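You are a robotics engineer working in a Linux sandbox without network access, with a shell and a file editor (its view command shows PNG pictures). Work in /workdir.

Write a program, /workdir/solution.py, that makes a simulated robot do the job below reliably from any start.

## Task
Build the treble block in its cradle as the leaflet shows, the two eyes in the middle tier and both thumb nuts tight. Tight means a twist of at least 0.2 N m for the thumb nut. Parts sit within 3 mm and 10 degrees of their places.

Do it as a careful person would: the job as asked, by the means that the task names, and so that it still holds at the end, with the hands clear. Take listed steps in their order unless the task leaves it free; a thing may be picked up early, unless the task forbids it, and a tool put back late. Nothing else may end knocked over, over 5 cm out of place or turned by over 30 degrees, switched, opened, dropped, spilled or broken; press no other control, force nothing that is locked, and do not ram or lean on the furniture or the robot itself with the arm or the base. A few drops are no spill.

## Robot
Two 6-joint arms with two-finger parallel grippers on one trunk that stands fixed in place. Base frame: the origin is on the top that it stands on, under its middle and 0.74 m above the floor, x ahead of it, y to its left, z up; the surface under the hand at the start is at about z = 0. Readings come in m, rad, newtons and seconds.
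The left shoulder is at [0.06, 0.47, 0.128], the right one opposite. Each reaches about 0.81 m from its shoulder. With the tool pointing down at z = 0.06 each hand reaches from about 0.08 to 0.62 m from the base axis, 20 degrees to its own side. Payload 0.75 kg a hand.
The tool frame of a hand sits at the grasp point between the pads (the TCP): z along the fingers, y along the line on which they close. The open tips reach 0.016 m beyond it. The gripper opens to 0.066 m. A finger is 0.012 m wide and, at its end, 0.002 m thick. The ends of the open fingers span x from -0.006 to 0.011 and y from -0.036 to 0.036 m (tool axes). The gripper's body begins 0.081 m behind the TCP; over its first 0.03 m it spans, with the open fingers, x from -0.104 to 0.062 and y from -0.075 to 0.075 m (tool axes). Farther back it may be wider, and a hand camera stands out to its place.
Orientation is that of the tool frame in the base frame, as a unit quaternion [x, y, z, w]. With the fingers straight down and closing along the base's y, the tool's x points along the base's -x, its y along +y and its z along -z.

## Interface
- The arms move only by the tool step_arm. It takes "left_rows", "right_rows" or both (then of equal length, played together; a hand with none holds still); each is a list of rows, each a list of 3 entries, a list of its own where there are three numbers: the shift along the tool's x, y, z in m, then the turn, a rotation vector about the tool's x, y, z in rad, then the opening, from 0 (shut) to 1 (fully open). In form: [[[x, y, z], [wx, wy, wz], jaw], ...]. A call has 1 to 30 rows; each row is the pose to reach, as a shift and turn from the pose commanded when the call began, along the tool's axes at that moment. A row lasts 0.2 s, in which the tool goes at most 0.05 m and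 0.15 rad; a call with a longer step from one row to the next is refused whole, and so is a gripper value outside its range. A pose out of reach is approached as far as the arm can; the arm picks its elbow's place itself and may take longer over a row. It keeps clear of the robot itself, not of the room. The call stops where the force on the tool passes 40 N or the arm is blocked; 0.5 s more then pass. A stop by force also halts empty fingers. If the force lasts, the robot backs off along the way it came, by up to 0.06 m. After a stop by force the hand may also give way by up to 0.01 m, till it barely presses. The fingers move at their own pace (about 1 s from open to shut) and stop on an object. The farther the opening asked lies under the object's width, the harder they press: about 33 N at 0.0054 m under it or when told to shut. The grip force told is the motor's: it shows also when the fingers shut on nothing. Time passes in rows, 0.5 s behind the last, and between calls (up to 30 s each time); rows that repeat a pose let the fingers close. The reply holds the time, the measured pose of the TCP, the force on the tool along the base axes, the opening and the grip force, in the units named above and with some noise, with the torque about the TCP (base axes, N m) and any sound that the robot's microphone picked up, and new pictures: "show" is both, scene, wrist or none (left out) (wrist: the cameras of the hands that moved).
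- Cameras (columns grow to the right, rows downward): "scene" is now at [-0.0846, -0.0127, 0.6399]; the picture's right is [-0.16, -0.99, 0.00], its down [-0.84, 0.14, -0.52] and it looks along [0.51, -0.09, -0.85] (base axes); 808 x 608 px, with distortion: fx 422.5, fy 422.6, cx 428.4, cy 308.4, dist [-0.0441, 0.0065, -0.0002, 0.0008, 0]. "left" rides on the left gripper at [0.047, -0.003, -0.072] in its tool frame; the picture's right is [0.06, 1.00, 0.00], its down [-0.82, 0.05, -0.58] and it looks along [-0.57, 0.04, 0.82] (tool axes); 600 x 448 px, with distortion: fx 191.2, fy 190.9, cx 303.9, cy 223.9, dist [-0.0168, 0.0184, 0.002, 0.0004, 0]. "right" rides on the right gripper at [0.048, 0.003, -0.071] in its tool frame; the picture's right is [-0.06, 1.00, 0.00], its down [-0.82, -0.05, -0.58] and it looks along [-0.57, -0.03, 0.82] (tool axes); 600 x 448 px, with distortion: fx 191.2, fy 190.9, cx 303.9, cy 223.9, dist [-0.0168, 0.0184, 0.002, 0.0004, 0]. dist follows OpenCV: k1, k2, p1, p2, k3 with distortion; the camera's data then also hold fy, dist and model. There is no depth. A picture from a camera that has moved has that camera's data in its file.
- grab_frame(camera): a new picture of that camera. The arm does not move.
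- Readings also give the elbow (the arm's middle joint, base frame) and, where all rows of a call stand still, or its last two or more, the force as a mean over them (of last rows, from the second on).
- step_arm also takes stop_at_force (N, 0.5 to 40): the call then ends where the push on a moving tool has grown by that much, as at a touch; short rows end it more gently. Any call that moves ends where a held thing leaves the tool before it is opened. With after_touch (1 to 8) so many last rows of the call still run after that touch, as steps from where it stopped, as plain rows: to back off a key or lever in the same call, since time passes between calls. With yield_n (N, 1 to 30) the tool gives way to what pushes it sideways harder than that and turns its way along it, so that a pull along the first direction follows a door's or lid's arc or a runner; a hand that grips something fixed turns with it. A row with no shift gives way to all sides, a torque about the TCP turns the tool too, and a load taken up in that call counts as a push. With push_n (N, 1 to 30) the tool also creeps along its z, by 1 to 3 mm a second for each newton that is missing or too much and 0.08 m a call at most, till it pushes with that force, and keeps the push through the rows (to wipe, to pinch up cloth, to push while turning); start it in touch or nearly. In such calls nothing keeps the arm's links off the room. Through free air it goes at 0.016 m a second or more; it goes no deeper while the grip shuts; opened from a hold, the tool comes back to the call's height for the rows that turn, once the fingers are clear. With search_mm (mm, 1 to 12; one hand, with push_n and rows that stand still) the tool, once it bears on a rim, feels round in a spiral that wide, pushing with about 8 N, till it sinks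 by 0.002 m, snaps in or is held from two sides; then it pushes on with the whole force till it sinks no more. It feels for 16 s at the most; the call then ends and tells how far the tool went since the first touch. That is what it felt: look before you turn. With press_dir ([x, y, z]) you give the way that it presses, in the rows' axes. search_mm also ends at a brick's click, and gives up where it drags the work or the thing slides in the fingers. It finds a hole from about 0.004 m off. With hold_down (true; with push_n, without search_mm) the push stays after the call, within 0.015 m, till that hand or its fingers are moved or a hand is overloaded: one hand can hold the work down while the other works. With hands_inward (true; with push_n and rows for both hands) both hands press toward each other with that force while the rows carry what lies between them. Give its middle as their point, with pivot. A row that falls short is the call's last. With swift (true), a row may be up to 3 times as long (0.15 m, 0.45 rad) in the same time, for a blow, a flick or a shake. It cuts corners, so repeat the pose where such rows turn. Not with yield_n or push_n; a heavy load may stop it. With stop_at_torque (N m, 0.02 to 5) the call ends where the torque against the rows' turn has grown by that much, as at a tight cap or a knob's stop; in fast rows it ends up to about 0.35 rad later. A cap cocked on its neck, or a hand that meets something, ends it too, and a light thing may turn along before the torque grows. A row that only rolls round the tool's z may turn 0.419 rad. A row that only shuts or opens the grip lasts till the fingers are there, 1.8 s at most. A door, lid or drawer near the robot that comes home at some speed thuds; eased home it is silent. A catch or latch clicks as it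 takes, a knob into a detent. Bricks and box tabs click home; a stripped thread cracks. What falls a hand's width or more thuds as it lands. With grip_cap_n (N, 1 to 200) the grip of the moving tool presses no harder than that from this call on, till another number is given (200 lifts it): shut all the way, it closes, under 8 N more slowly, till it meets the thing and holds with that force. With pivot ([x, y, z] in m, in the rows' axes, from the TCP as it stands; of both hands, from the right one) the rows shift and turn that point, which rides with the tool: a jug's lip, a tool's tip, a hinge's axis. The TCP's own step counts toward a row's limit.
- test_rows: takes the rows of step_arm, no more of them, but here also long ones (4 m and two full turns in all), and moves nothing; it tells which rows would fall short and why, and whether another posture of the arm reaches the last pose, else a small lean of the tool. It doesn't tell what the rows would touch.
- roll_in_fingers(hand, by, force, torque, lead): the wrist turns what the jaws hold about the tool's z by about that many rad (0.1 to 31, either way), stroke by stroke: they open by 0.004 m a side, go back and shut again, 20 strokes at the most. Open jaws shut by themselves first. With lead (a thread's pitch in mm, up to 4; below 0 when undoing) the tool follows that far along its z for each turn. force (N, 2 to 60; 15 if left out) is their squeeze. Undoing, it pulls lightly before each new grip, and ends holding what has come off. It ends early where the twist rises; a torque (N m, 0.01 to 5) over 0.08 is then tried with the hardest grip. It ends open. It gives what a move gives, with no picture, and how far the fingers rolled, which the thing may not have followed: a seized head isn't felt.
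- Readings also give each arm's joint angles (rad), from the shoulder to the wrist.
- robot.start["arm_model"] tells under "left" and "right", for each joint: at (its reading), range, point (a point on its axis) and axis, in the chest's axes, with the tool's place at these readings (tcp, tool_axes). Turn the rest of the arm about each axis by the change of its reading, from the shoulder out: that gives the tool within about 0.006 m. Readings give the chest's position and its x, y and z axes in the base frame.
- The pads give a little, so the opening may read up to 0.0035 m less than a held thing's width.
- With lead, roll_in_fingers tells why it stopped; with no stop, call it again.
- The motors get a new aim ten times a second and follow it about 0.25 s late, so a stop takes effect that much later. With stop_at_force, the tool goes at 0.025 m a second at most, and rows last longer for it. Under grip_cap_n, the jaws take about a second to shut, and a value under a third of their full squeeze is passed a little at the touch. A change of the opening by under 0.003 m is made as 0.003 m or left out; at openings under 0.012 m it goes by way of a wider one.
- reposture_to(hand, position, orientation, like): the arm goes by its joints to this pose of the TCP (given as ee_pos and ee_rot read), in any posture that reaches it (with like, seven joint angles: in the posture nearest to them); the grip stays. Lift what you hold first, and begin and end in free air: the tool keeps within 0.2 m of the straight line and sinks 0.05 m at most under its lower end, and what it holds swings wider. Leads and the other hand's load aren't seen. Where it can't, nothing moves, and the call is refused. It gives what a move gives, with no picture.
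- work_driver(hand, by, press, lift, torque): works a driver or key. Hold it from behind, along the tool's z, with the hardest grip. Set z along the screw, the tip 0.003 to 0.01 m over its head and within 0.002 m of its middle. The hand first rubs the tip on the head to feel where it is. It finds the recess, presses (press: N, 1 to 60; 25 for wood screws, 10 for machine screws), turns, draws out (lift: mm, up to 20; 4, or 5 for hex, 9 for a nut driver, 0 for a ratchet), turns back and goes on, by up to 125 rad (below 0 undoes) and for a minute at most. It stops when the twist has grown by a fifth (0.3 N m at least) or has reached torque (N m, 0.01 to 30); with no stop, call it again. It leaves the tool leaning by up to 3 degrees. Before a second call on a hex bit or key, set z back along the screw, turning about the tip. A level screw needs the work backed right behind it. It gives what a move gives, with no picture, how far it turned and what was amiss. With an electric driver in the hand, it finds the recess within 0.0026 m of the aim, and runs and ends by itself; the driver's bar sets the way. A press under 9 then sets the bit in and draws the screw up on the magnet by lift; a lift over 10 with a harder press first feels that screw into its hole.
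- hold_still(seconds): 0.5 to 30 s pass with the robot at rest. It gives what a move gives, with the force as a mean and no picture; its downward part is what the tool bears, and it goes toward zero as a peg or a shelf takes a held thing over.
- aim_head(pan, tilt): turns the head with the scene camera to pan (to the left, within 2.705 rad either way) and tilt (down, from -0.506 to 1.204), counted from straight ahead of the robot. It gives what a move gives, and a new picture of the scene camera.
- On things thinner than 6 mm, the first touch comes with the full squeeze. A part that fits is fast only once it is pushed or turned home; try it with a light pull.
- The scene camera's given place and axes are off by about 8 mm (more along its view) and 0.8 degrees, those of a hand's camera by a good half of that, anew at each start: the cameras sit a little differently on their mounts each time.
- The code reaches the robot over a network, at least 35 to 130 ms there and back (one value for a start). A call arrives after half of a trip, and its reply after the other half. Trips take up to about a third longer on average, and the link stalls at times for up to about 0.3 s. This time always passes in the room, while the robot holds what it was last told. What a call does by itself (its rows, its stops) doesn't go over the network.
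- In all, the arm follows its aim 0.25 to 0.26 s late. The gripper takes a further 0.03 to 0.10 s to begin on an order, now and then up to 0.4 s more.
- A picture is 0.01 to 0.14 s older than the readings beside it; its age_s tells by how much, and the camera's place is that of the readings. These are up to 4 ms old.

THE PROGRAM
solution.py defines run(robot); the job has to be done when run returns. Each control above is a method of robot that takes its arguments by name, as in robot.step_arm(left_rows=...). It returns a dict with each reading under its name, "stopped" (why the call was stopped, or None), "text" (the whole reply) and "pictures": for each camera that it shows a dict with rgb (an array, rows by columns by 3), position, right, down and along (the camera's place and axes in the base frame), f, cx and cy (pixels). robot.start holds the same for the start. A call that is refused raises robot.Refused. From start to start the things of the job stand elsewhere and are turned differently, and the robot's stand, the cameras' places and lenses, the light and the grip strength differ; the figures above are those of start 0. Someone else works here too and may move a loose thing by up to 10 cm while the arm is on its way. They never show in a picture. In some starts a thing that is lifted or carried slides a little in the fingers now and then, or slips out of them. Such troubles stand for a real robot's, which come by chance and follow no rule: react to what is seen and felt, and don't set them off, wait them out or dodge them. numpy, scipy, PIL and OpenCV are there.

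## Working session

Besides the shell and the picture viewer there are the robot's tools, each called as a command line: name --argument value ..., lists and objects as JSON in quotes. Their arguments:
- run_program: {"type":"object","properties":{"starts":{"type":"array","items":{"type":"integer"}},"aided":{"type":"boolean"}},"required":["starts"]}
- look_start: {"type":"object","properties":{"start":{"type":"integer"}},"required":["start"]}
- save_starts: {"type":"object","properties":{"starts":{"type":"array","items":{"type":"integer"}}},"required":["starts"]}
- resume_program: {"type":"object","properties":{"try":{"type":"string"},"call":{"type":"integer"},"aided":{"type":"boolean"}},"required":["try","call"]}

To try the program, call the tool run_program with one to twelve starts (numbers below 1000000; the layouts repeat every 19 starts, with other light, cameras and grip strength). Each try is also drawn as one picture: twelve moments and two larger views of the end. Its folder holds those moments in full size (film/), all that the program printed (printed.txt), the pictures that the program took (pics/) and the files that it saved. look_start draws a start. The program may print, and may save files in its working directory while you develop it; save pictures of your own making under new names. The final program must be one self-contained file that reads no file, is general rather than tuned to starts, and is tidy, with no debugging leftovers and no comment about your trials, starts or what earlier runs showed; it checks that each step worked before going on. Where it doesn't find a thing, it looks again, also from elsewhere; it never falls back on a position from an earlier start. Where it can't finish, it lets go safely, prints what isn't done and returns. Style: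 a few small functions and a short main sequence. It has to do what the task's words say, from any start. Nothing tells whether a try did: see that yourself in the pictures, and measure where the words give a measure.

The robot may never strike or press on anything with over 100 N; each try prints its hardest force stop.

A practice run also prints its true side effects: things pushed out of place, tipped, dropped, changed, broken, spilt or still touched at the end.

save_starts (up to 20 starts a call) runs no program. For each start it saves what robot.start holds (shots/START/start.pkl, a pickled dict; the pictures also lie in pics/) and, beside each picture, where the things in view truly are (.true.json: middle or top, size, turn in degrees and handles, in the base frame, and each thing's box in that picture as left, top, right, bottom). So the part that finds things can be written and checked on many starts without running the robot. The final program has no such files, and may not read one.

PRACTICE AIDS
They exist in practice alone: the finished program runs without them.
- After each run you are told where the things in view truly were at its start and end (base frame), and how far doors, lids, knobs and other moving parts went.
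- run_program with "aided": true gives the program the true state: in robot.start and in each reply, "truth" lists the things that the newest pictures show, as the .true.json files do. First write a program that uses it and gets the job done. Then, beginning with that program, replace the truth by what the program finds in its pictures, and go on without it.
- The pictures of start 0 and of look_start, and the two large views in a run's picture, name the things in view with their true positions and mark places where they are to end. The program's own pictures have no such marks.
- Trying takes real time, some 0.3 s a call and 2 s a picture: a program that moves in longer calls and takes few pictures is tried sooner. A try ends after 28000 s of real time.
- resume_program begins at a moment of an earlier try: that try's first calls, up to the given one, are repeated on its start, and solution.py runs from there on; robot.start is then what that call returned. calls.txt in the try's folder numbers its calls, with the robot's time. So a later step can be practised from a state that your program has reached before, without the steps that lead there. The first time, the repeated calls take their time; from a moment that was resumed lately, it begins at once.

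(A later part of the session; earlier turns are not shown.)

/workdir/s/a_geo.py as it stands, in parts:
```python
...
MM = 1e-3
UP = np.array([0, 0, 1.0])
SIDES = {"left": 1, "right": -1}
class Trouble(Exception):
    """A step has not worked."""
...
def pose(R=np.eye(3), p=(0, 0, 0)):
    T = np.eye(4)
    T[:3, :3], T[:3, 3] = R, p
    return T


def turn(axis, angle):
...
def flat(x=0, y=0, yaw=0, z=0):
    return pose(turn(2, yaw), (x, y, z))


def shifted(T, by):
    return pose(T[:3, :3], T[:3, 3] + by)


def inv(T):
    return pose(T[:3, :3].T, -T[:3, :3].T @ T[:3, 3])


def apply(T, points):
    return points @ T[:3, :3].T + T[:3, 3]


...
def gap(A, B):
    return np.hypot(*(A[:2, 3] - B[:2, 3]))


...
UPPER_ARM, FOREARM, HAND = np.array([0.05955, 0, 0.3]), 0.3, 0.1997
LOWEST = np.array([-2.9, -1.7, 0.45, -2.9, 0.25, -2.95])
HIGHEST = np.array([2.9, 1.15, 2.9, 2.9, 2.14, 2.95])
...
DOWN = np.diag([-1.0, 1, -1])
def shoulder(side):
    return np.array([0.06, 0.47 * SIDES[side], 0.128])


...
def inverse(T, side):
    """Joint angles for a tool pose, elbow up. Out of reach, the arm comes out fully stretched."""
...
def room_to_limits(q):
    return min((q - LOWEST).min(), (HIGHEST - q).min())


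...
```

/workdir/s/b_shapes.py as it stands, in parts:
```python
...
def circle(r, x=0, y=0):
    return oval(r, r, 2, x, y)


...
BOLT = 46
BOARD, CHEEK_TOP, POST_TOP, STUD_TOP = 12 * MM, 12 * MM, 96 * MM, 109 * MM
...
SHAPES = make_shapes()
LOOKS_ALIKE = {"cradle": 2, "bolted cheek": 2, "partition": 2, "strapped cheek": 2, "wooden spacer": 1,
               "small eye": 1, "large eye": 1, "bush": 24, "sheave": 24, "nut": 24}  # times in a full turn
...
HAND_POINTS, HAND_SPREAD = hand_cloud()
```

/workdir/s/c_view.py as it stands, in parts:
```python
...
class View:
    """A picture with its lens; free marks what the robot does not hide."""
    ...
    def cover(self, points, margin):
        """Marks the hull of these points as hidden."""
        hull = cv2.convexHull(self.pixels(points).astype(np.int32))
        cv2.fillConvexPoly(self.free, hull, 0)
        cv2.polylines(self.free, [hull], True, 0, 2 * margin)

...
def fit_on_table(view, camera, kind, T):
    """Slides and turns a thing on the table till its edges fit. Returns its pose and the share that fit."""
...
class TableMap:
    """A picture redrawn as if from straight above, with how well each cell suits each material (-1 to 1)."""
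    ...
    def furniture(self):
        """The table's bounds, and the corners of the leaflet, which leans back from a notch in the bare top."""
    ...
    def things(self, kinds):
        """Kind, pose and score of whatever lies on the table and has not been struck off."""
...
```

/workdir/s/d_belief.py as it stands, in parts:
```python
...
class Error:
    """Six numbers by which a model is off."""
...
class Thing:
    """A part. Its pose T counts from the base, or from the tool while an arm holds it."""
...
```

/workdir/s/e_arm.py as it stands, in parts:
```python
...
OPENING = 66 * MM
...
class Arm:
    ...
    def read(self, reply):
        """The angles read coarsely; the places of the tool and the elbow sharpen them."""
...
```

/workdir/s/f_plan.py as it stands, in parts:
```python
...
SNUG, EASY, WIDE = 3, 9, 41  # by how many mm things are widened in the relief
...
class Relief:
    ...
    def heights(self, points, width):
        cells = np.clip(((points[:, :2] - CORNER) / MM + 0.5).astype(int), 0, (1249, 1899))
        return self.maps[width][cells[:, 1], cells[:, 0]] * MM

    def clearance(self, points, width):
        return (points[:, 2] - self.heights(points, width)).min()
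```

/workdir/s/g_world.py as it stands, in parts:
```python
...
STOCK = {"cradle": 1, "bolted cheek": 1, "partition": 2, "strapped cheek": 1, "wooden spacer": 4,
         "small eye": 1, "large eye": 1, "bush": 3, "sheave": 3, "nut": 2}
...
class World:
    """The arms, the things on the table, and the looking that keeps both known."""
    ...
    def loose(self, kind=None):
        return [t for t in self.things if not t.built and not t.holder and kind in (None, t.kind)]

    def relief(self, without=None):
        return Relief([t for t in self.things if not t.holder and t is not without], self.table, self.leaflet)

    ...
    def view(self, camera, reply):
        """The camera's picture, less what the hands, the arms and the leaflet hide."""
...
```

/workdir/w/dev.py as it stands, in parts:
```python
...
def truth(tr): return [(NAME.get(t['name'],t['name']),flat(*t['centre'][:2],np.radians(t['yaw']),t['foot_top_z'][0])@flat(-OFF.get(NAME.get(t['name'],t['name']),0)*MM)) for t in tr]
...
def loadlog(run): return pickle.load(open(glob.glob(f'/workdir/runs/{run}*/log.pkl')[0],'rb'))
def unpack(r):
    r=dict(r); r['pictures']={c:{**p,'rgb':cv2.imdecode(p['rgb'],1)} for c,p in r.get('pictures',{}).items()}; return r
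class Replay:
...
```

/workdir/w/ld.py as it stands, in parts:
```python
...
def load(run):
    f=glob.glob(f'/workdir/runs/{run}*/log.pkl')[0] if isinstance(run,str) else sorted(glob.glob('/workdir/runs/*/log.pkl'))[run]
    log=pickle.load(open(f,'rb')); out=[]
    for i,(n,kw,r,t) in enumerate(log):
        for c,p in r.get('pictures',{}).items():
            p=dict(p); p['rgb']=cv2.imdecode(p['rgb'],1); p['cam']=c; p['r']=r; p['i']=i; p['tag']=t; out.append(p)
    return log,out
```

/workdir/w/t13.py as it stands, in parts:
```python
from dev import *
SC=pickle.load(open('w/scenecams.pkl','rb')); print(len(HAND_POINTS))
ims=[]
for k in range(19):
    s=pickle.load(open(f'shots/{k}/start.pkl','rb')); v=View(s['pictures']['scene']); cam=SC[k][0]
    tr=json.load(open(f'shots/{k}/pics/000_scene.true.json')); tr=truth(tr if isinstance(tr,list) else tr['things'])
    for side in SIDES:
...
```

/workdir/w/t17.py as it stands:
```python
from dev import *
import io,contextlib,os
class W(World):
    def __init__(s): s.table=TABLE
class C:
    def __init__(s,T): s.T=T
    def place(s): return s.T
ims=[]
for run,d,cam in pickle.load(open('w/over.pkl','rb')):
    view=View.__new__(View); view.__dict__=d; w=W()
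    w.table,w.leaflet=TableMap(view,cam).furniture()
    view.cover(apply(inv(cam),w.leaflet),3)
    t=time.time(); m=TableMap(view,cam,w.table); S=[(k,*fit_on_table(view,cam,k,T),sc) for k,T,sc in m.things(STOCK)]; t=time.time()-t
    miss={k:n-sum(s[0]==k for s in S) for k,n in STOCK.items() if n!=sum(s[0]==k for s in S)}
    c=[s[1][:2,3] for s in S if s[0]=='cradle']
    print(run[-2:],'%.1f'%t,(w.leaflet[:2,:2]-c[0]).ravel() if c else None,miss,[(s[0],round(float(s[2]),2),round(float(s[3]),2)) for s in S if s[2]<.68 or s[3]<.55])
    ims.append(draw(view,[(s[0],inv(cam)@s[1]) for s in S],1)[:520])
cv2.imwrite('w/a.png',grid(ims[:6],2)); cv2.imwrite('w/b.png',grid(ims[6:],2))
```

View /workdir/w/a.png

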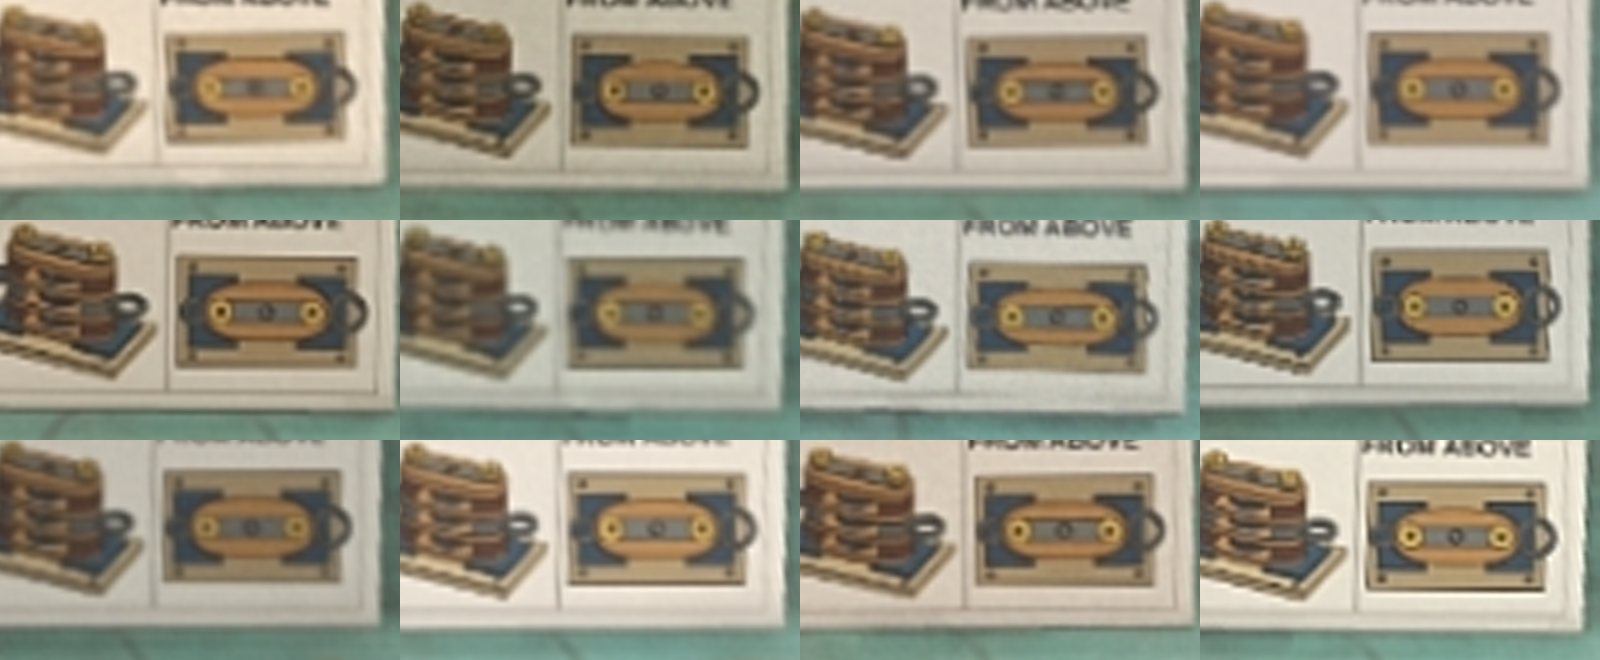

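```bash
cd /workdir
cat >> s/f_plan.py <<'E'


PLAY, SHORT_OF_FLOOR, FARTHEST_DROP = 4 * MM, 1.5 * MM, 15 * MM
TIPS = np.array([[-3.5, 0, 16], [8.5, 0, 16]]) * MM


class Grip:
    """A way to hold a part: the tool's pose in the part's frame, and the width between the pads."""

    def __init__(self, width, lean, x=0, yaw=0, z=0, cost=0.0, pinch=(2.5, 0, 10)):
        R = turn(2, yaw) @ turn(1, -np.radians(lean)) @ DOWN
        at = (np.array([x, 0, 0]) - R @ pinch) * MM
        self.tool = pose(R, (at[0], at[1], z * MM + SHORT_OF_FLOOR - (TIPS @ R[2]).min()))
        self.width, self.cost = width * MM, cost + ((lean + 5) / 22) ** 2
        self.opening = min(OPENING, self.width + 2 * PLAY)
        self.cloud = HAND_POINTS + HAND_SPREAD * self.opening


def make_grips():
    leans, ends, sides = range(-35, 26, 10), (0, np.pi), (np.pi / 2, -np.pi / 2)
    plate = [Grip(58, lean, x, cost=abs(x) / 10) for lean in leans for x in (0, 12, -12)]
    corners = [Grip(53.4, lean, -10, yaw) for lean in leans for yaw in ends]
    return {
        "bolted cheek": [Grip(12, lean, 0, yaw, 70) for lean in leans for yaw in np.radians(range(-90, 90, 30))],
        "partition": plate, "strapped cheek": plate, "large eye": corners,
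        "wooden spacer": corners + [Grip(27.5, lean, 2.25, yaw) for lean in leans for yaw in sides],
        "small eye": corners + [Grip(52, lean, 14.5, yaw) for lean in leans for yaw in sides],
        "bush": [Grip(19.4, lean) for lean in leans], "sheave": [Grip(51.7, lean) for lean in leans],
        "nut": [Grip(25.2, lean, pinch=(0, 0, 10)) for lean in (-35, -25, -15, 0, 15, 25)],
    }


GRIPS = make_grips()


class Seat:
    """Where a part is to go, counted from the thing that takes it. At the height rim it begins to go in."""

    def __init__(self, T, base=None, rim=0.0):
        self.T, self.base, self.rim = T, base, rim

    def place(self):
        return self.base.T @ self.T if self.base else self.T

    def turned(self, yaw):
        return Seat(self.T @ flat(yaw=yaw), self.base, self.rim)


class Way:
    """The easiest way for an arm to come down on a part at T with a grip, of all that look alike."""

    def __init__(self, arm, grip, kind, T, relief, rise, may_drop=0.0):
        self.arm, self.grip, self.cost = arm, grip, np.inf
        if gap(T, pose(p=shoulder(arm.side))) > 0.74:
            return
        for yaw in np.arange(LOOKS_ALIKE[kind]) * 2 * np.pi / LOOKS_ALIKE[kind]:
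            tool = T @ flat(yaw=yaw) @ grip.tool
            low, high = (inverse(shifted(tool, UP * h), arm.side) - arm.offsets.value for h in (0, rise))
            room = min(room_to_limits(low), room_to_limits(high))
            if room < 0.02 or abs(high - low).max() > 1:
                continue
            cost = 0.15 / (room + 0.03) + 0.5 * low[3] ** 2 + 0.05 * low[5] ** 2
            if cost < self.cost:
                hand = apply(tool, grip.cloud)
                drop, brush = (max(0, -relief.clearance(hand, width)) for width in (SNUG, EASY))
                cost += drop / 0.004 + min(brush / 0.006, 3)
                if drop <= may_drop and cost < self.cost:
                    self.cost, self.yaw, self.drop = cost, yaw, drop


def cheapest(ways, count):
    return sorted((way for way in ways if way.cost < np.inf), key=lambda way: way.cost + way.grip.cost)[:count]


def free_spots(relief, kind, givers, takers):
    """Bare places on the table, those that suit both arms first."""
    radius = max(np.linalg.norm(prism.loops[0], axis=1).max() for prism in SHAPES[kind])
    spots = np.mgrid[0.13:0.56:0.015, -0.42:0.43:0.015].reshape(2, -1).T
    spots = np.array([s for s in spots if not relief.heights(s + circle(min(radius, 0.03) - 0.005), WIDE).any()])
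    strain = sum((np.hypot(*(spots - shoulder(ways[0].arm.side)[:2]).T) - 0.38) ** 4 for ways in (givers, takers))
    chosen = []
    for spot in spots[np.argsort(strain)]:
        if all(np.hypot(*(spot - other)) > 0.025 for other in chosen):
            chosen.append(spot)
    return chosen[:16]


def plan_stopover(relief, kind, givers, takers):
    """Where one hand can lay a part down so that it can be taken anew: cost, way to take, way to put, seat."""
    best = (np.inf,)
    outline = np.vstack([prism.rims[::4, :3] for prism in SHAPES[kind]])
    for spot in free_spots(relief, kind, givers, takers):
        for yaw in np.arange(0, 2 * np.pi / LOOKS_ALIKE[kind], np.pi / 6):
            T = flat(*spot, yaw)
            if not relief.heights(apply(T, outline), EASY).any():
                onward = min(Way(w.arm, w.grip, kind, T, relief, HOVER).cost + w.cost + w.grip.cost for w in takers)
                for take in givers if onward < best[0] else ():
                    put = Way(take.arm, take.grip, kind, T, relief, HOVER)
                    cost = take.cost + take.grip.cost + put.cost + onward
                    best = min(best, (cost, take, put, Seat(T)), key=lambda plan: plan[0])
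    return best


HOVER, STOPOVER = 0.04, 2.0


def plan_move(world, kind, seat, barred):
    """The next move that brings a part of this kind nearer its seat: way to take, way to put, seat."""
    relief, takes, puts = world.relief(), [], {}
    rise = max(HOVER, seat.rim + 0.018)
    for arm in world.arms:
        for grip in GRIPS[kind]:
            if kind != "nut" or grip.tool[2, 2] < -0.999:
                puts[arm, grip] = Way(arm, grip, kind, seat.place(), relief, rise, FARTHEST_DROP)
    for thing in world.loose(kind):
        around = world.relief(without=thing)
        for arm in world.arms:
            for grip in GRIPS[kind]:
                takes.append(Way(arm, grip, kind, thing.T, around, HOVER))
                takes[-1].thing = thing
                takes[-1].cost += 3 * barred.count((thing, arm, grip))
    direct = [(take.cost + take.grip.cost + puts[take.arm, take.grip].cost, take, puts[take.arm, take.grip], seat)
              for take in takes if (take.arm, take.grip) in puts]
    best = min(direct, key=lambda plan: plan[0], default=(np.inf,))
    givers, takers = cheapest(takes, 5), cheapest(puts.values(), 3)
    if givers and takers and best[0] > STOPOVER + 1 + sum(w.cost + w.grip.cost for w in (givers[0], takers[0])):
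        cost, *stopover = plan_stopover(relief, kind, givers, takers)
        best = min(best, (cost + STOPOVER, *stopover), key=lambda plan: plan[0])
    if best[0] == np.inf:
        raise Trouble(f"no way was found to bring a {kind} to its place")
    print("plan", kind, "%.1f" % best[0], best[1].arm.side, "direct" if best[3] is seat else "stopover", "w %.0f lean %.0f drop %.0f" % (best[1].grip.width / MM, np.degrees(np.arcsin(-best[1].grip.tool[2, 0])), best[2].drop / MM), "take %.1f put %.1f" % (best[1].cost, best[2].cost), best[1].thing.T[:2, 3].round(2))  #DBG
    return best[1:]
E
sed -i 's/LOWEST = np.array(\[-2.9, -1.7, 0.45,/LOWEST = np.array([-2.9, -1.7, 0.34,/' s/a_geo.py
cat > s/h_work.py <<'E'


# ---------------------------------------------------------------- the leaflet's steps

LEFT, MIDDLE, RIGHT = 1, 0, -1
TIER, PARTITION, STRAPPED = 17 * MM, 10 * MM, 14 * MM


def steps():
    """Kind, place along the block and height over the bolted cheek's underside, in the leaflet's order."""
    found, z = [("bolted cheek", MIDDLE, 0)], CHEEK_TOP
    for left, right, lid in (("wooden spacer", "wooden spacer", "partition"), ("small eye", "large eye", "partition"),
                             ("wooden spacer", "wooden spacer", "strapped cheek")):
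        found += [(left, LEFT, z), (right, RIGHT, z), ("bush", MIDDLE, z), ("sheave", MIDDLE, z), (lid, MIDDLE, z + TIER)]
        z += TIER + PARTITION
    return found + [("nut", LEFT, STUD_TOP), ("nut", RIGHT, STUD_TOP)]


def seat_for(world, kind, side, z):
    if kind == "bolted cheek":
        return Seat(flat(z=BOARD), world.one("cradle"), 6 * MM)
    cheek = world.one("bolted cheek")
    outward = flat(yaw=np.pi * (side * cheek.T[1, 0] < 0))
    return Seat(outward @ flat(abs(side) * BOLT * MM, z=z), cheek, max(0, POST_TOP - z))
E
python3 - <<'E'
p='/workdir/s/g_world.py'; s=open(p).read()
s=s.replace('''    def relief(self, without=None):''','''    def one(self, kind):
        return next(thing for thing in self.things if thing.kind == kind)

    def relief(self, without=None):''')
open(p,'w').write(s)
E
cat > w/t20.py <<'E'
from dev import *
import io,contextlib
SC=pickle.load(open('w/scenecams.pkl','rb'))
class A:
    def __init__(s,side): s.side=side; s.offsets=Error(np.ones(6))
def layout(k):
    s=pickle.load(open(f'shots/{k}/start.pkl','rb')); v=View(s['pictures']['scene']); cam=SC[k][0]
    tr=json.load(open(f'shots/{k}/pics/000_scene.true.json')); tr=truth(tr if isinstance(tr,list) else tr['things'])
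    F=TableMap(v,cam).things(STOCK)
    tr+=[f[:2] for f in F if f[0]=='cradle'][:1]
    tr+=[f[:2] for f in F if f[0]=='nut' and min(gap(f[1],t[1]) for t in tr)>.02 and f[1][0,3]<.6 and abs(f[1][1,3])<.55][:2]
    return tr
import os
if not os.path.exists('w/layouts.pkl'):
    L={k:layout(k) for k in range(19)}
    for run,d,cam in pickle.load(open('w/over.pkl','rb'))[:12]:
        k=int(run[-2:])-19; view=View.__new__(View); view.__dict__=d
        B,l=TableMap(view,cam).furniture(); view.cover(apply(inv(cam),l),3)
        S=[(kk,*fit_on_table(view,cam,kk,T)) for kk,T,sc in TableMap(view,cam,B).things(STOCK)]
        S=[s for s in S if s[2]>.37]
        lg=loadlog(run); T={}
        for n,kw,rep,_ in lg:
            for t in rep.get('truth',[]) or []: T[(t['name'],round(t['centre'][0],2),round(t['centre'][1],2))]=t
        tr=[t for t in truth(list(T.values())) if t[0]!='nut']
        sh=np.median([min((P[:3,3]-s[1][:3,3] for kk,P in tr),key=np.linalg.norm) for s in S],0)
        ex=[(s[0],shifted(s[1],sh)) for s in S if s[0] in('cradle','nut')]
        L[k]=tr+[e for e in ex if e[0]=='cradle' or min(gap(e[1],t[1]) for t in tr)>.02]
    pickle.dump(L,open('w/layouts.pkl','wb'))
L=pickle.load(open('w/layouts.pkl','rb'))
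for k in map(int,sys.argv[1:]):
    w=World.__new__(World); w.arms=[A(s) for s in SIDES]; w.things=[Thing(*t) for t in L[k]]
    if not w.loose('cradle'): print(k,'no cradle'); continue
    c=w.one('cradle'); c.built=True; x,y=c.T[:2,3]; w.table=np.array([[0,y-.62],[x+.38,y+.62]]); w.leaflet=np.array([[x+.2+b,y+s,z] for b,z in((0,0),(.155,.26)) for s in(-.21,.21)])
    out=[]; t0=time.time()
    for kind,side,z in steps():
        if not w.loose(kind): out.append(kind[:5]+':none'); continue
        seat=seat_for(w,kind,side,z)
        for n in range(4):
            try:
                with contextlib.redirect_stdout(io.StringIO()) as f: take,put,to=plan_move(w,kind,seat,[])
            except Trouble as e:
                out.append(kind[:5]+':FAIL'); t=w.loose(kind)[0]; t.T=seat.place(); t.built=True; break
            p=f.getvalue().split(); i=p.index('w')
            out.append(f"{kind[:5]}{'' if to is seat else '*'}:{take.arm.side[0]}{p[i-3]}/w{p[i+1]}/{p[i+3]}"+(f'/d{p[i+5]}' if p[i+5]!='0' else ''))
            take.thing.T=to.place()
            if to is seat: take.thing.built=True; break
    print(k,c.T[:2,3],'%.0fs'%(time.time()-t0),' '.join(out),flush=True)
E
python3 w/t20.py 0; (python3 w/t20.py 1 2 3 4 5 6 7 8 9 > w/o1.txt & python3 w/t20.py 10 11 12 13 14 15 16 17 18 > w/o2.txt; wait; cat w/o1.txt w/o2.txt)
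```

```text
Still running in the background as job /tmp/bash_jobs.1000/a8967af1c1e9 (pid 3589).
```

```bash
cd /workdir; J=/tmp/bash_jobs.1000/a8967af1c1e9; cat $J/rc; cat $J/stdout | cut -c1-600; tail -5 $J/stderr; cat w/o1.txt w/o2.txt | cut -c1-600
```

```text
0
0 [ 0.39  -0.069] 4s bolte:r1.3/w12/-15 woode:l1.5/w53/-15 woode*:l3.3/w53/-5 woode:r0.8/w53/-5 bush:r2.5/w19/-15/d4 sheav:r0.5/w52/-5 parti:r0.8/w58/-5 small:l1.9/w53/-15 large*:l3.2/w53/-5 large:r0.7/w53/-5 bush:r0.7/w19/-5 sheav:r0.6/w52/-5 parti:FAIL woode:l1.7/w28/-15 woode*:l3.3/w28/-5 woode:r0.6/w28/-5 bush:r0.8/w19/5 sheav:r2.7/w52/-35 strap:r0.7/w58/-5 nut:FAIL nut:r0.6/w25/-0
1 [0.391 0.13 ] 7s bolte:l0.5/w12/-5 woode:l0.7/w53/-5 woode:l0.6/w53/-5 bush:l2.6/w19/-15/d4 sheav:l0.7/w52/-5 parti:l1.4/w58/-15 small:l0.5/w53/-5 large:l0.8/w53/-5 bush*:r3.1/w19/-5 bush:l0.5/w19/-5 sheav:l1.5/w52/-15 parti*:r3.2/w58/-5 parti:l0.5/w58/-5 woode:l0.7/w28/-5 woode:l1.1/w28/-15 bush*:r3.5/w19/5 bush:l0.5/w19/-5 sheav:r3.9/w52/-35 strap:l0.6/w58/-5 nut*:r3.1/w25/-0 nut:l0.5/w25/-0 nut*:r4.2/w25/-15 nut:l0.6/w25/-0
2 [0.39 0.03] 3s bolte:l0.8/w12/5 woode:l0.8/w53/5 woode:l2.9/w28/-35 bush:r2.8/w19/-15/d4 sheav:l0.8/w52/5 parti:r1.3/w58/-15 small:l0.7/w53/-5 large:l2.2/w53/15/d1 bush:r1.2/w19/-15 sheav:r1.1/w52/-15 parti:r1.5/w58/-15 woode:l0.6/w53/-5 woode:l1.4/w28/-15 bush:r2.3/w19/-25 sheav:r1.6/w52/15 strap:l0.8/w58/5 nut*:r3.2/w25/-0 nut:l0.6/w25/-0 nut:FAIL
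3 [ 0.39  -0.021] 3s bolte:l1.2/w12/-15 woode:l1.0/w53/5 woode:r0.8/w53/-5 bush:r2.6/w19/-15/d4 sheav:r0.8/w52/5 parti:r1.0/w58/5 small:l1.0/w53/5 large:l2.1/w53/-25 bush:r0.8/w19/5 sheav:r0.8/w52/-5 parti:l2.2/w58/15 woode:r1.3/w53/-15 woode*:l3.6/w28/-15 woode:r0.7/w28/-5 bush:r0.8/w19/5 sheav:r1.0/w52/-5 strap:l1.6/w58/-15 nut:FAIL nut:r0.6/w25/-0
4 [0.34  0.079] 4s bolte:l0.5/w12/-5 woode:l0.8/w53/-5 woode:l1.1/w53/-5 bush:l2.4/w19/-15/d4 sheav:l0.5/w52/-5 parti:l0.5/w58/-5 small:l0.8/w53/-5 large:l1.4/w53/-5 bush:l0.8/w19/5 sheav:l1.7/w52/-15 parti:r1.7/w58/-25 woode:l0.6/w28/-5 woode:l1.0/w28/-5 bush:r2.0/w19/-25 sheav:r1.8/w52/-25 strap:l0.5/w58/-5 nut*:r3.1/w25/-0 nut:l0.5/w25/-0 nut*:r3.2/w25/-0 nut:l0.6/w25/-0
5 [ 0.389 -0.021] 2s bolte:l1.4/w12/-15 woode:l0.9/w53/-5 woode:r1.0/w53/5 bush:l2.7/w19/-15/d4 sheav:r0.8/w52/-5 parti:r0.9/w58/-5 small:l0.9/w53/5 large:l2.2/w53/-25 bush:r0.8/w19/5 sheav:r0.8/w52/-5 parti:r0.9/w58/5 woode:l0.9/w28/5 woode:r0.9/w28/5 bush:r0.8/w19/5 sheav:r1.1/w52/-15 strap:l4.6/w58/25 nut:FAIL nut:r0.8/w25/-0
6 [ 0.388 -0.069] 3s bolte:l2.1/w12/-25 woode:l1.3/w53/-15 woode*:l3.3/w53/-5 woode:r0.8/w53/-5 bush:r2.6/w19/-15/d4 sheav:r0.6/w52/-5 parti:r0.5/w58/-5 small:l1.3/w53/-15 large:r0.7/w53/-5 bush:r0.6/w19/-5 sheav:r0.6/w52/-5 parti:r0.6/w58/-5 woode:l1.6/w28/-15 woode:l2.9/w53/-35 bush:r0.8/w19/-5 sheav:r1.8/w52/15 strap:l2.0/w58/-25 nut:FAIL nut:r0.6/w25/-0
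7 [ 0.391 -0.022] 3s bolte:l1.1/w12/-15 woode:l0.9/w53/-5 woode:r0.8/w53/5 bush:r2.5/w19/-15/d4 sheav:r0.9/w52/5 parti:r0.8/w58/-5 small:l1.0/w53/-5 large*:l3.2/w53/-5 large:r0.7/w53/-5 bush:r0.8/w19/5 sheav:r0.8/w52/5 parti:r0.9/w58/5 woode:l0.9/w28/5 woode:l2.2/w53/-25 bush:r0.8/w19/-5 sheav:r1.1/w52/-15 strap:l1.4/w58/-15 nut:FAIL nut:r0.8/w25/-0
8 [0.392 0.031] 3s bolte:l0.7/w12/5 woode:l0.9/w53/5 woode:l3.6/w53/-15/d4 bush:l2.8/w19/-15/d4 sheav:r2.8/w52/-15/d4 parti:l0.8/w58/5 small:l0.8/w53/-5 large:l1.0/w53/-15 bush:r1.5/w19/-15 sheav:r1.3/w52/-15 parti:r1.5/w58/-15 woode:l1.2/w28/5 woode:l1.8/w53/-25 bush:r1.6/w19/15 sheav:r1.3/w52/-15 strap:l0.9/w58/5 nut*:r3.1/w25/-0 nut:l0.6/w25/-0 nut:FAIL
9 [ 0.341 -0.019] 4s bolte:l0.9/w12/5 woode:l0.9/w53/5 woode:r0.7/w53/5 bush:r2.7/w19/-35 sheav:r0.6/w52/-5 parti:r0.7/w58/-5 small:l0.8/w53/-5 large:l1.5/w53/-15 bush:r0.8/w19/5 sheav:r0.6/w52/-5 parti:r0.8/w58/-5 woode:l0.7/w28/-5 woode*:l5.3/w53/-35 woode:r0.6/w28/-5 bush:r1.2/w19/-5 sheav:r0.7/w52/-5 strap:l1.0/w58/-5 nut*:r3.1/w25/-0 nut:l0.6/w25/-0 nut:r0.6/w25/-0
10 [0.337 0.079] 4s bolte:l0.5/w12/-5 woode:l0.8/w53/5 woode:l0.6/w53/-5 bush:r3.1/w19/-35 sheav:l1.3/w52/5 parti:l1.4/w58/5 small:l0.6/w53/-5 large:l0.8/w53/-5 bush:r1.9/w19/-25 sheav:r1.7/w52/-25 parti:r2.1/w58/-25 woode:l1.2/w53/-15 woode:r1.1/w28/-15 bush:r2.1/w19/-25 sheav:r1.8/w52/-25 strap:l0.5/w58/-5 nut*:r3.1/w25/-0 nut:l0.5/w25/-0 nut*:r3.2/w25/-0 nut:l0.6/w25/-0
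11 [ 0.338 -0.017] 3s bolte:l1.0/w12/5 woode:l0.8/w53/5 woode:r3.3/w28/-35 bush:r2.7/w19/-35 sheav:r0.7/w52/5 parti:r0.7/w58/-5 small:l0.9/w53/-5 large:l1.5/w53/-15 bush:r0.6/w19/-5 sheav:l0.8/w52/5 parti:r0.8/w58/-5 woode:l0.7/w28/-5 woode:l1.5/w53/15 bush:r0.8/w19/-5 sheav:l1.1/w52/-15 strap:l1.6/w58/15 nut*:r3.2/w25/-0 nut:l0.6/w25/-0 nut:r0.7/w25/-0
12 [0.289 0.03 ] 2s bolte:l0.5/w12/-5 woode:l0.7/w53/5 woode:l0.8/w53/-5 bush:r2.8/w19/-35 sheav:r0.7/w52/5 parti:l0.7/w58/-5 small:l1.3/w52/-15 large:l0.7/w53/-5 bush:l0.7/w19/-5 sheav:r0.7/w52/5 parti:r0.7/w58/5 woode:l0.9/w28/-15 woode:l1.3/w53/15 bush:r1.1/w19/-15 sheav:r0.9/w52/5 strap:l0.6/w58/-5 nut:l0.5/w25/-0 nut:r0.6/w25/-0
13 [ 0.389 -0.07 ] 4s bolte:l2.1/w12/-25 woode:l1.3/w53/-15 woode:r3.2/w28/-35 bush:r1.9/w19/-25 sheav:r0.5/w52/-5 parti:r0.6/w58/-5 small:l1.3/w53/-15 large*:l3.1/w53/-5 large:r0.6/w53/-5 bush:r0.5/w19/-5 sheav:r0.8/w52/5 parti:r0.6/w58/-5 woode:l1.4/w53/-15 woode*:l3.3/w28/-5 woode:r0.6/w53/-5 bush:r0.7/w19/-5 sheav:r2.4/w52/-25 strap:l2.0/w58/-25 nut:FAIL nut:r0.5/w25/-0
14 [ 0.389 -0.12 ] 3s bolte:r1.1/w12/5 woode:r2.0/w53/5 woode*:l3.2/w28/-5 woode:r0.7/w53/5 bush:r2.4/w19/-15/d4 sheav:r0.7/w52/5 parti:r0.5/w58/-5 small:l2.5/w53/-25 large*:l3.3/w53/-5 large:r0.5/w53/-5 bush:r0.5/w19/-5 sheav:r0.5/w52/-5 parti:r0.7/w58/-5 woode:r1.0/w28/-5 woode:r2.2/w53/15 bush:r1.6/w19/-25 sheav:r0.6/w52/-5 strap:l4.4/w58/-35 nut:r0.6/w25/-0 nut:r0.6/w25/-0
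15 [0.389 0.03 ] 4s bolte:l0.9/w12/5 woode:l0.8/w53/5 woode:r2.7/w53/5 bush:r2.7/w19/-15/d4 sheav:l0.8/w52/5 parti:r1.3/w58/-15 small:l0.7/w53/-5 large*:l4.5/w53/-15 large:r1.1/w53/-5 bush:r1.1/w19/-15 sheav:r1.2/w52/-15 parti:r1.5/w58/-15 woode:l0.7/w28/-5 woode:l1.5/w53/-15 bush:l2.5/w19/-15 sheav:r1.6/w52/15 strap:l4.6/w58/25 nut*:r3.2/w25/-0 nut:l0.6/w25/-0 nut:FAIL
16 [ 0.389 -0.07 ] 3s bolte:l2.0/w12/-25 woode:l1.3/w53/-15 woode:r0.8/w53/5 bush:r1.9/w19/-25 sheav:r0.6/w52/-5 parti:r0.6/w58/-5 small:l2.1/w53/15 large*:l3.1/w53/-5 large:r0.6/w53/-5 bush:r0.9/w19/-5 sheav:r0.6/w52/-5 parti:r0.8/w58/-5 woode:l1.3/w53/-15 woode:FAIL bush:r4.4/w19/-15 sheav:r0.7/w52/-5 strap:r0.7/w58/-5 nut:FAIL nut:r1.0/w25/-0
17 [ 0.34  -0.069] 4s bolte:l1.5/w12/15 woode:r0.6/w53/-5 woode:r1.0/w53/5 bush:r2.5/w19/-15/d4 sheav:r0.5/w52/-5 parti:r0.5/w58/-5 small:l1.3/w53/-15 large:l1.9/w53/-25 bush:r0.6/w19/-5 sheav:r0.5/w52/-5 parti:r0.8/w58/5 woode:l1.0/w28/-15 woode*:l3.5/w28/-5 woode:r0.5/w53/-5 bush:r0.9/w19/5 sheav:r0.5/w52/-5 strap:l1.9/w58/-15 nut:r1.7/w25/-0 nut*:r4.0/w25/-25 nut:r0.5/w25/-0
18 [ 0.389 -0.07 ] 3s bolte:l2.2/w12/-25 woode:r1.4/w53/5/d1 woode*:l3.3/w53/-5 woode:r0.8/w53/-5 bush:r1.9/w19/-25 sheav:r0.5/w52/-5 parti:r0.6/w58/-5 small:l1.6/w53/-15 large*:l3.1/w53/-5 large:r0.6/w53/-5 bush:r0.5/w19/-5 sheav:r0.6/w52/-5 parti:r1.7/w58/-15 woode:l1.6/w53/-15 woode:l3.4/w53/-35 bush:r0.6/w19/-5 sheav:r0.6/w52/-5 strap:l2.1/w58/-25 nut:FAIL nut:none
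1 [0.391 0.13 ] 7s bolte:l0.5/w12/-5 woode:l0.7/w53/-5 woode:l0.6/w53/-5 bush:l2.6/w19/-15/d4 sheav:l0.7/w52/-5 parti:l1.4/w58/-15 small:l0.5/w53/-5 large:l0.8/w53/-5 bush*:r3.1/w19/-5 bush:l0.5/w19/-5 sheav:l1.5/w52/-15 parti*:r3.2/w58/-5 parti:l0.5/w58/-5 woode:l0.7/w28/-5 woode:l1.1/w28/-15 bush*:r3.5/w19/5 bush:l0.5/w19/-5 sheav:r3.9/w52/-35 strap:l0.6/w58/-5 nut*:r3.1/w25/-0 nut:l0.5/w25/-0 nut*:r4.2/w25/-15 nut:l0.6/w25/-0
2 [0.39 0.03] 3s bolte:l0.8/w12/5 woode:l0.8/w53/5 woode:l2.9/w28/-35 bush:r2.8/w19/-15/d4 sheav:l0.8/w52/5 parti:r1.3/w58/-15 small:l0.7/w53/-5 large:l2.2/w53/15/d1 bush:r1.2/w19/-15 sheav:r1.1/w52/-15 parti:r1.5/w58/-15 woode:l0.6/w53/-5 woode:l1.4/w28/-15 bush:r2.3/w19/-25 sheav:r1.6/w52/15 strap:l0.8/w58/5 nut*:r3.2/w25/-0 nut:l0.6/w25/-0 nut:FAIL
3 [ 0.39  -0.021] 3s bolte:l1.2/w12/-15 woode:l1.0/w53/5 woode:r0.8/w53/-5 bush:r2.6/w19/-15/d4 sheav:r0.8/w52/5 parti:r1.0/w58/5 small:l1.0/w53/5 large:l2.1/w53/-25 bush:r0.8/w19/5 sheav:r0.8/w52/-5 parti:l2.2/w58/15 woode:r1.3/w53/-15 woode*:l3.6/w28/-15 woode:r0.7/w28/-5 bush:r0.8/w19/5 sheav:r1.0/w52/-5 strap:l1.6/w58/-15 nut:FAIL nut:r0.6/w25/-0
4 [0.34  0.079] 4s bolte:l0.5/w12/-5 woode:l0.8/w53/-5 woode:l1.1/w53/-5 bush:l2.4/w19/-15/d4 sheav:l0.5/w52/-5 parti:l0.5/w58/-5 small:l0.8/w53/-5 large:l1.4/w53/-5 bush:l0.8/w19/5 sheav:l1.7/w52/-15 parti:r1.7/w58/-25 woode:l0.6/w28/-5 woode:l1.0/w28/-5 bush:r2.0/w19/-25 sheav:r1.8/w52/-25 strap:l0.5/w58/-5 nut*:r3.1/w25/-0 nut:l0.5/w25/-0 nut*:r3.2/w25/-0 nut:l0.6/w25/-0
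5 [ 0.389 -0.021] 2s bolte:l1.4/w12/-15 woode:l0.9/w53/-5 woode:r1.0/w53/5 bush:l2.7/w19/-15/d4 sheav:r0.8/w52/-5 parti:r0.9/w58/-5 small:l0.9/w53/5 large:l2.2/w53/-25 bush:r0.8/w19/5 sheav:r0.8/w52/-5 parti:r0.9/w58/5 woode:l0.9/w28/5 woode:r0.9/w28/5 bush:r0.8/w19/5 sheav:r1.1/w52/-15 strap:l4.6/w58/25 nut:FAIL nut:r0.8/w25/-0
6 [ 0.388 -0.069] 3s bolte:l2.1/w12/-25 woode:l1.3/w53/-15 woode*:l3.3/w53/-5 woode:r0.8/w53/-5 bush:r2.6/w19/-15/d4 sheav:r0.6/w52/-5 parti:r0.5/w58/-5 small:l1.3/w53/-15 large:r0.7/w53/-5 bush:r0.6/w19/-5 sheav:r0.6/w52/-5 parti:r0.6/w58/-5 woode:l1.6/w28/-15 woode:l2.9/w53/-35 bush:r0.8/w19/-5 sheav:r1.8/w52/15 strap:l2.0/w58/-25 nut:FAIL nut:r0.6/w25/-0
7 [ 0.391 -0.022] 3s bolte:l1.1/w12/-15 woode:l0.9/w53/-5 woode:r0.8/w53/5 bush:r2.5/w19/-15/d4 sheav:r0.9/w52/5 parti:r0.8/w58/-5 small:l1.0/w53/-5 large*:l3.2/w53/-5 large:r0.7/w53/-5 bush:r0.8/w19/5 sheav:r0.8/w52/5 parti:r0.9/w58/5 woode:l0.9/w28/5 woode:l2.2/w53/-25 bush:r0.8/w19/-5 sheav:r1.1/w52/-15 strap:l1.4/w58/-15 nut:FAIL nut:r0.8/w25/-0
8 [0.392 0.031] 3s bolte:l0.7/w12/5 woode:l0.9/w53/5 woode:l3.6/w53/-15/d4 bush:l2.8/w19/-15/d4 sheav:r2.8/w52/-15/d4 parti:l0.8/w58/5 small:l0.8/w53/-5 large:l1.0/w53/-15 bush:r1.5/w19/-15 sheav:r1.3/w52/-15 parti:r1.5/w58/-15 woode:l1.2/w28/5 woode:l1.8/w53/-25 bush:r1.6/w19/15 sheav:r1.3/w52/-15 strap:l0.9/w58/5 nut*:r3.1/w25/-0 nut:l0.6/w25/-0 nut:FAIL
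9 [ 0.341 -0.019] 4s bolte:l0.9/w12/5 woode:l0.9/w53/5 woode:r0.7/w53/5 bush:r2.7/w19/-35 sheav:r0.6/w52/-5 parti:r0.7/w58/-5 small:l0.8/w53/-5 large:l1.5/w53/-15 bush:r0.8/w19/5 sheav:r0.6/w52/-5 parti:r0.8/w58/-5 woode:l0.7/w28/-5 woode*:l5.3/w53/-35 woode:r0.6/w28/-5 bush:r1.2/w19/-5 sheav:r0.7/w52/-5 strap:l1.0/w58/-5 nut*:r3.1/w25/-0 nut:l0.6/w25/-0 nut:r0.6/w25/-0
10 [0.337 0.079] 4s bolte:l0.5/w12/-5 woode:l0.8/w53/5 woode:l0.6/w53/-5 bush:r3.1/w19/-35 sheav:l1.3/w52/5 parti:l1.4/w58/5 small:l0.6/w53/-5 large:l0.8/w53/-5 bush:r1.9/w19/-25 sheav:r1.7/w52/-25 parti:r2.1/w58/-25 woode:l1.2/w53/-15 woode:r1.1/w28/-15 bush:r2.1/w19/-25 sheav:r1.8/w52/-25 strap:l0.5/w58/-5 nut*:r3.1/w25/-0 nut:l0.5/w25/-0 nut*:r3.2/w25/-0 nut:l0.6/w25/-0
11 [ 0.338 -0.017] 3s bolte:l1.0/w12/5 woode:l0.8/w53/5 woode:r3.3/w28/-35 bush:r2.7/w19/-35 sheav:r0.7/w52/5 parti:r0.7/w58/-5 small:l0.9/w53/-5 large:l1.5/w53/-15 bush:r0.6/w19/-5 sheav:l0.8/w52/5 parti:r0.8/w58/-5 woode:l0.7/w28/-5 woode:l1.5/w53/15 bush:r0.8/w19/-5 sheav:l1.1/w52/-15 strap:l1.6/w58/15 nut*:r3.2/w25/-0 nut:l0.6/w25/-0 nut:r0.7/w25/-0
12 [0.289 0.03 ] 2s bolte:l0.5/w12/-5 woode:l0.7/w53/5 woode:l0.8/w53/-5 bush:r2.8/w19/-35 sheav:r0.7/w52/5 parti:l0.7/w58/-5 small:l1.3/w52/-15 large:l0.7/w53/-5 bush:l0.7/w19/-5 sheav:r0.7/w52/5 parti:r0.7/w58/5 woode:l0.9/w28/-15 woode:l1.3/w53/15 bush:r1.1/w19/-15 sheav:r0.9/w52/5 strap:l0.6/w58/-5 nut:l0.5/w25/-0 nut:r0.6/w25/-0
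13 [ 0.389 -0.07 ] 4s bolte:l2.1/w12/-25 woode:l1.3/w53/-15 woode:r3.2/w28/-35 bush:r1.9/w19/-25 sheav:r0.5/w52/-5 parti:r0.6/w58/-5 small:l1.3/w53/-15 large*:l3.1/w53/-5 large:r0.6/w53/-5 bush:r0.5/w19/-5 sheav:r0.8/w52/5 parti:r0.6/w58/-5 woode:l1.4/w53/-15 woode*:l3.3/w28/-5 woode:r0.6/w53/-5 bush:r0.7/w19/-5 sheav:r2.4/w52/-25 strap:l2.0/w58/-25 nut:FAIL nut:r0.5/w25/-0
14 [ 0.389 -0.12 ] 3s bolte:r1.1/w12/5 woode:r2.0/w53/5 woode*:l3.2/w28/-5 woode:r0.7/w53/5 bush:r2.4/w19/-15/d4 sheav:r0.7/w52/5 parti:r0.5/w58/-5 small:l2.5/w53/-25 large*:l3.3/w53/-5 large:r0.5/w53/-5 bush:r0.5/w19/-5 sheav:r0.5/w52/-5 parti:r0.7/w58/-5 woode:r1.0/w28/-5 woode:r2.2/w53/15 bush:r1.6/w19/-25 sheav:r0.6/w52/-5 strap:l4.4/w58/-35 nut:r0.6/w25/-0 nut:r0.6/w25/-0
15 [0.389 0.03 ] 4s bolte:l0.9/w12/5 woode:l0.8/w53/5 woode:r2.7/w53/5 bush:r2.7/w19/-15/d4 sheav:l0.8/w52/5 parti:r1.3/w58/-15 small:l0.7/w53/-5 large*:l4.5/w53/-15 large:r1.1/w53/-5 bush:r1.1/w19/-15 sheav:r1.2/w52/-15 parti:r1.5/w58/-15 woode:l0.7/w28/-5 woode:l1.5/w53/-15 bush:l2.5/w19/-15 sheav:r1.6/w52/15 strap:l4.6/w58/25 nut*:r3.2/w25/-0 nut:l0.6/w25/-0 nut:FAIL
16 [ 0.389 -0.07 ] 3s bolte:l2.0/w12/-25 woode:l1.3/w53/-15 woode:r0.8/w53/5 bush:r1.9/w19/-25 sheav:r0.6/w52/-5 parti:r0.6/w58/-5 small:l2.1/w53/15 large*:l3.1/w53/-5 large:r0.6/w53/-5 bush:r0.9/w19/-5 sheav:r0.6/w52/-5 parti:r0.8/w58/-5 woode:l1.3/w53/-15 woode:FAIL bush:r4.4/w19/-15 sheav:r0.7/w52/-5 strap:r0.7/w58/-5 nut:FAIL nut:r1.0/w25/-0
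17 [ 0.34  -0.069] 4s bolte:l1.5/w12/15 woode:r0.6/w53/-5 woode:r1.0/w53/5 bush:r2.5/w19/-15/d4 sheav:r0.5/w52/-5 parti:r0.5/w58/-5 small:l1.3/w53/-15 large:l1.9/w53/-25 bush:r0.6/w19/-5 sheav:r0.5/w52/-5 parti:r0.8/w58/5 woode:l1.0/w28/-15 woode*:l3.5/w28/-5 woode:r0.5/w53/-5 bush:r0.9/w19/5 sheav:r0.5/w52/-5 strap:l1.9/w58/-15 nut:r1.7/w25/-0 nut*:r4.0/w25/-25 nut:r0.5/w25/-0
18 [ 0.389 -0.07 ] 3s bolte:l2.2/w12/-25 woode:r1.4/w53/5/d1 woode*:l3.3/w53/-5 woode:r0.8/w53/-5 bush:r1.9/w19/-25 sheav:r0.5/w52/-5 parti:r0.6/w58/-5 small:l1.6/w53/-15 large*:l3.1/w53/-5 large:r0.6/w53/-5 bush:r0.5/w19/-5 sheav:r0.6/w52/-5 parti:r1.7/w58/-15 woode:l1.6/w53/-15 woode:l3.4/w53/-35 bush:r0.6/w19/-5 sheav:r0.6/w52/-5 strap:l2.1/w58/-25 nut:FAIL nut:none
```

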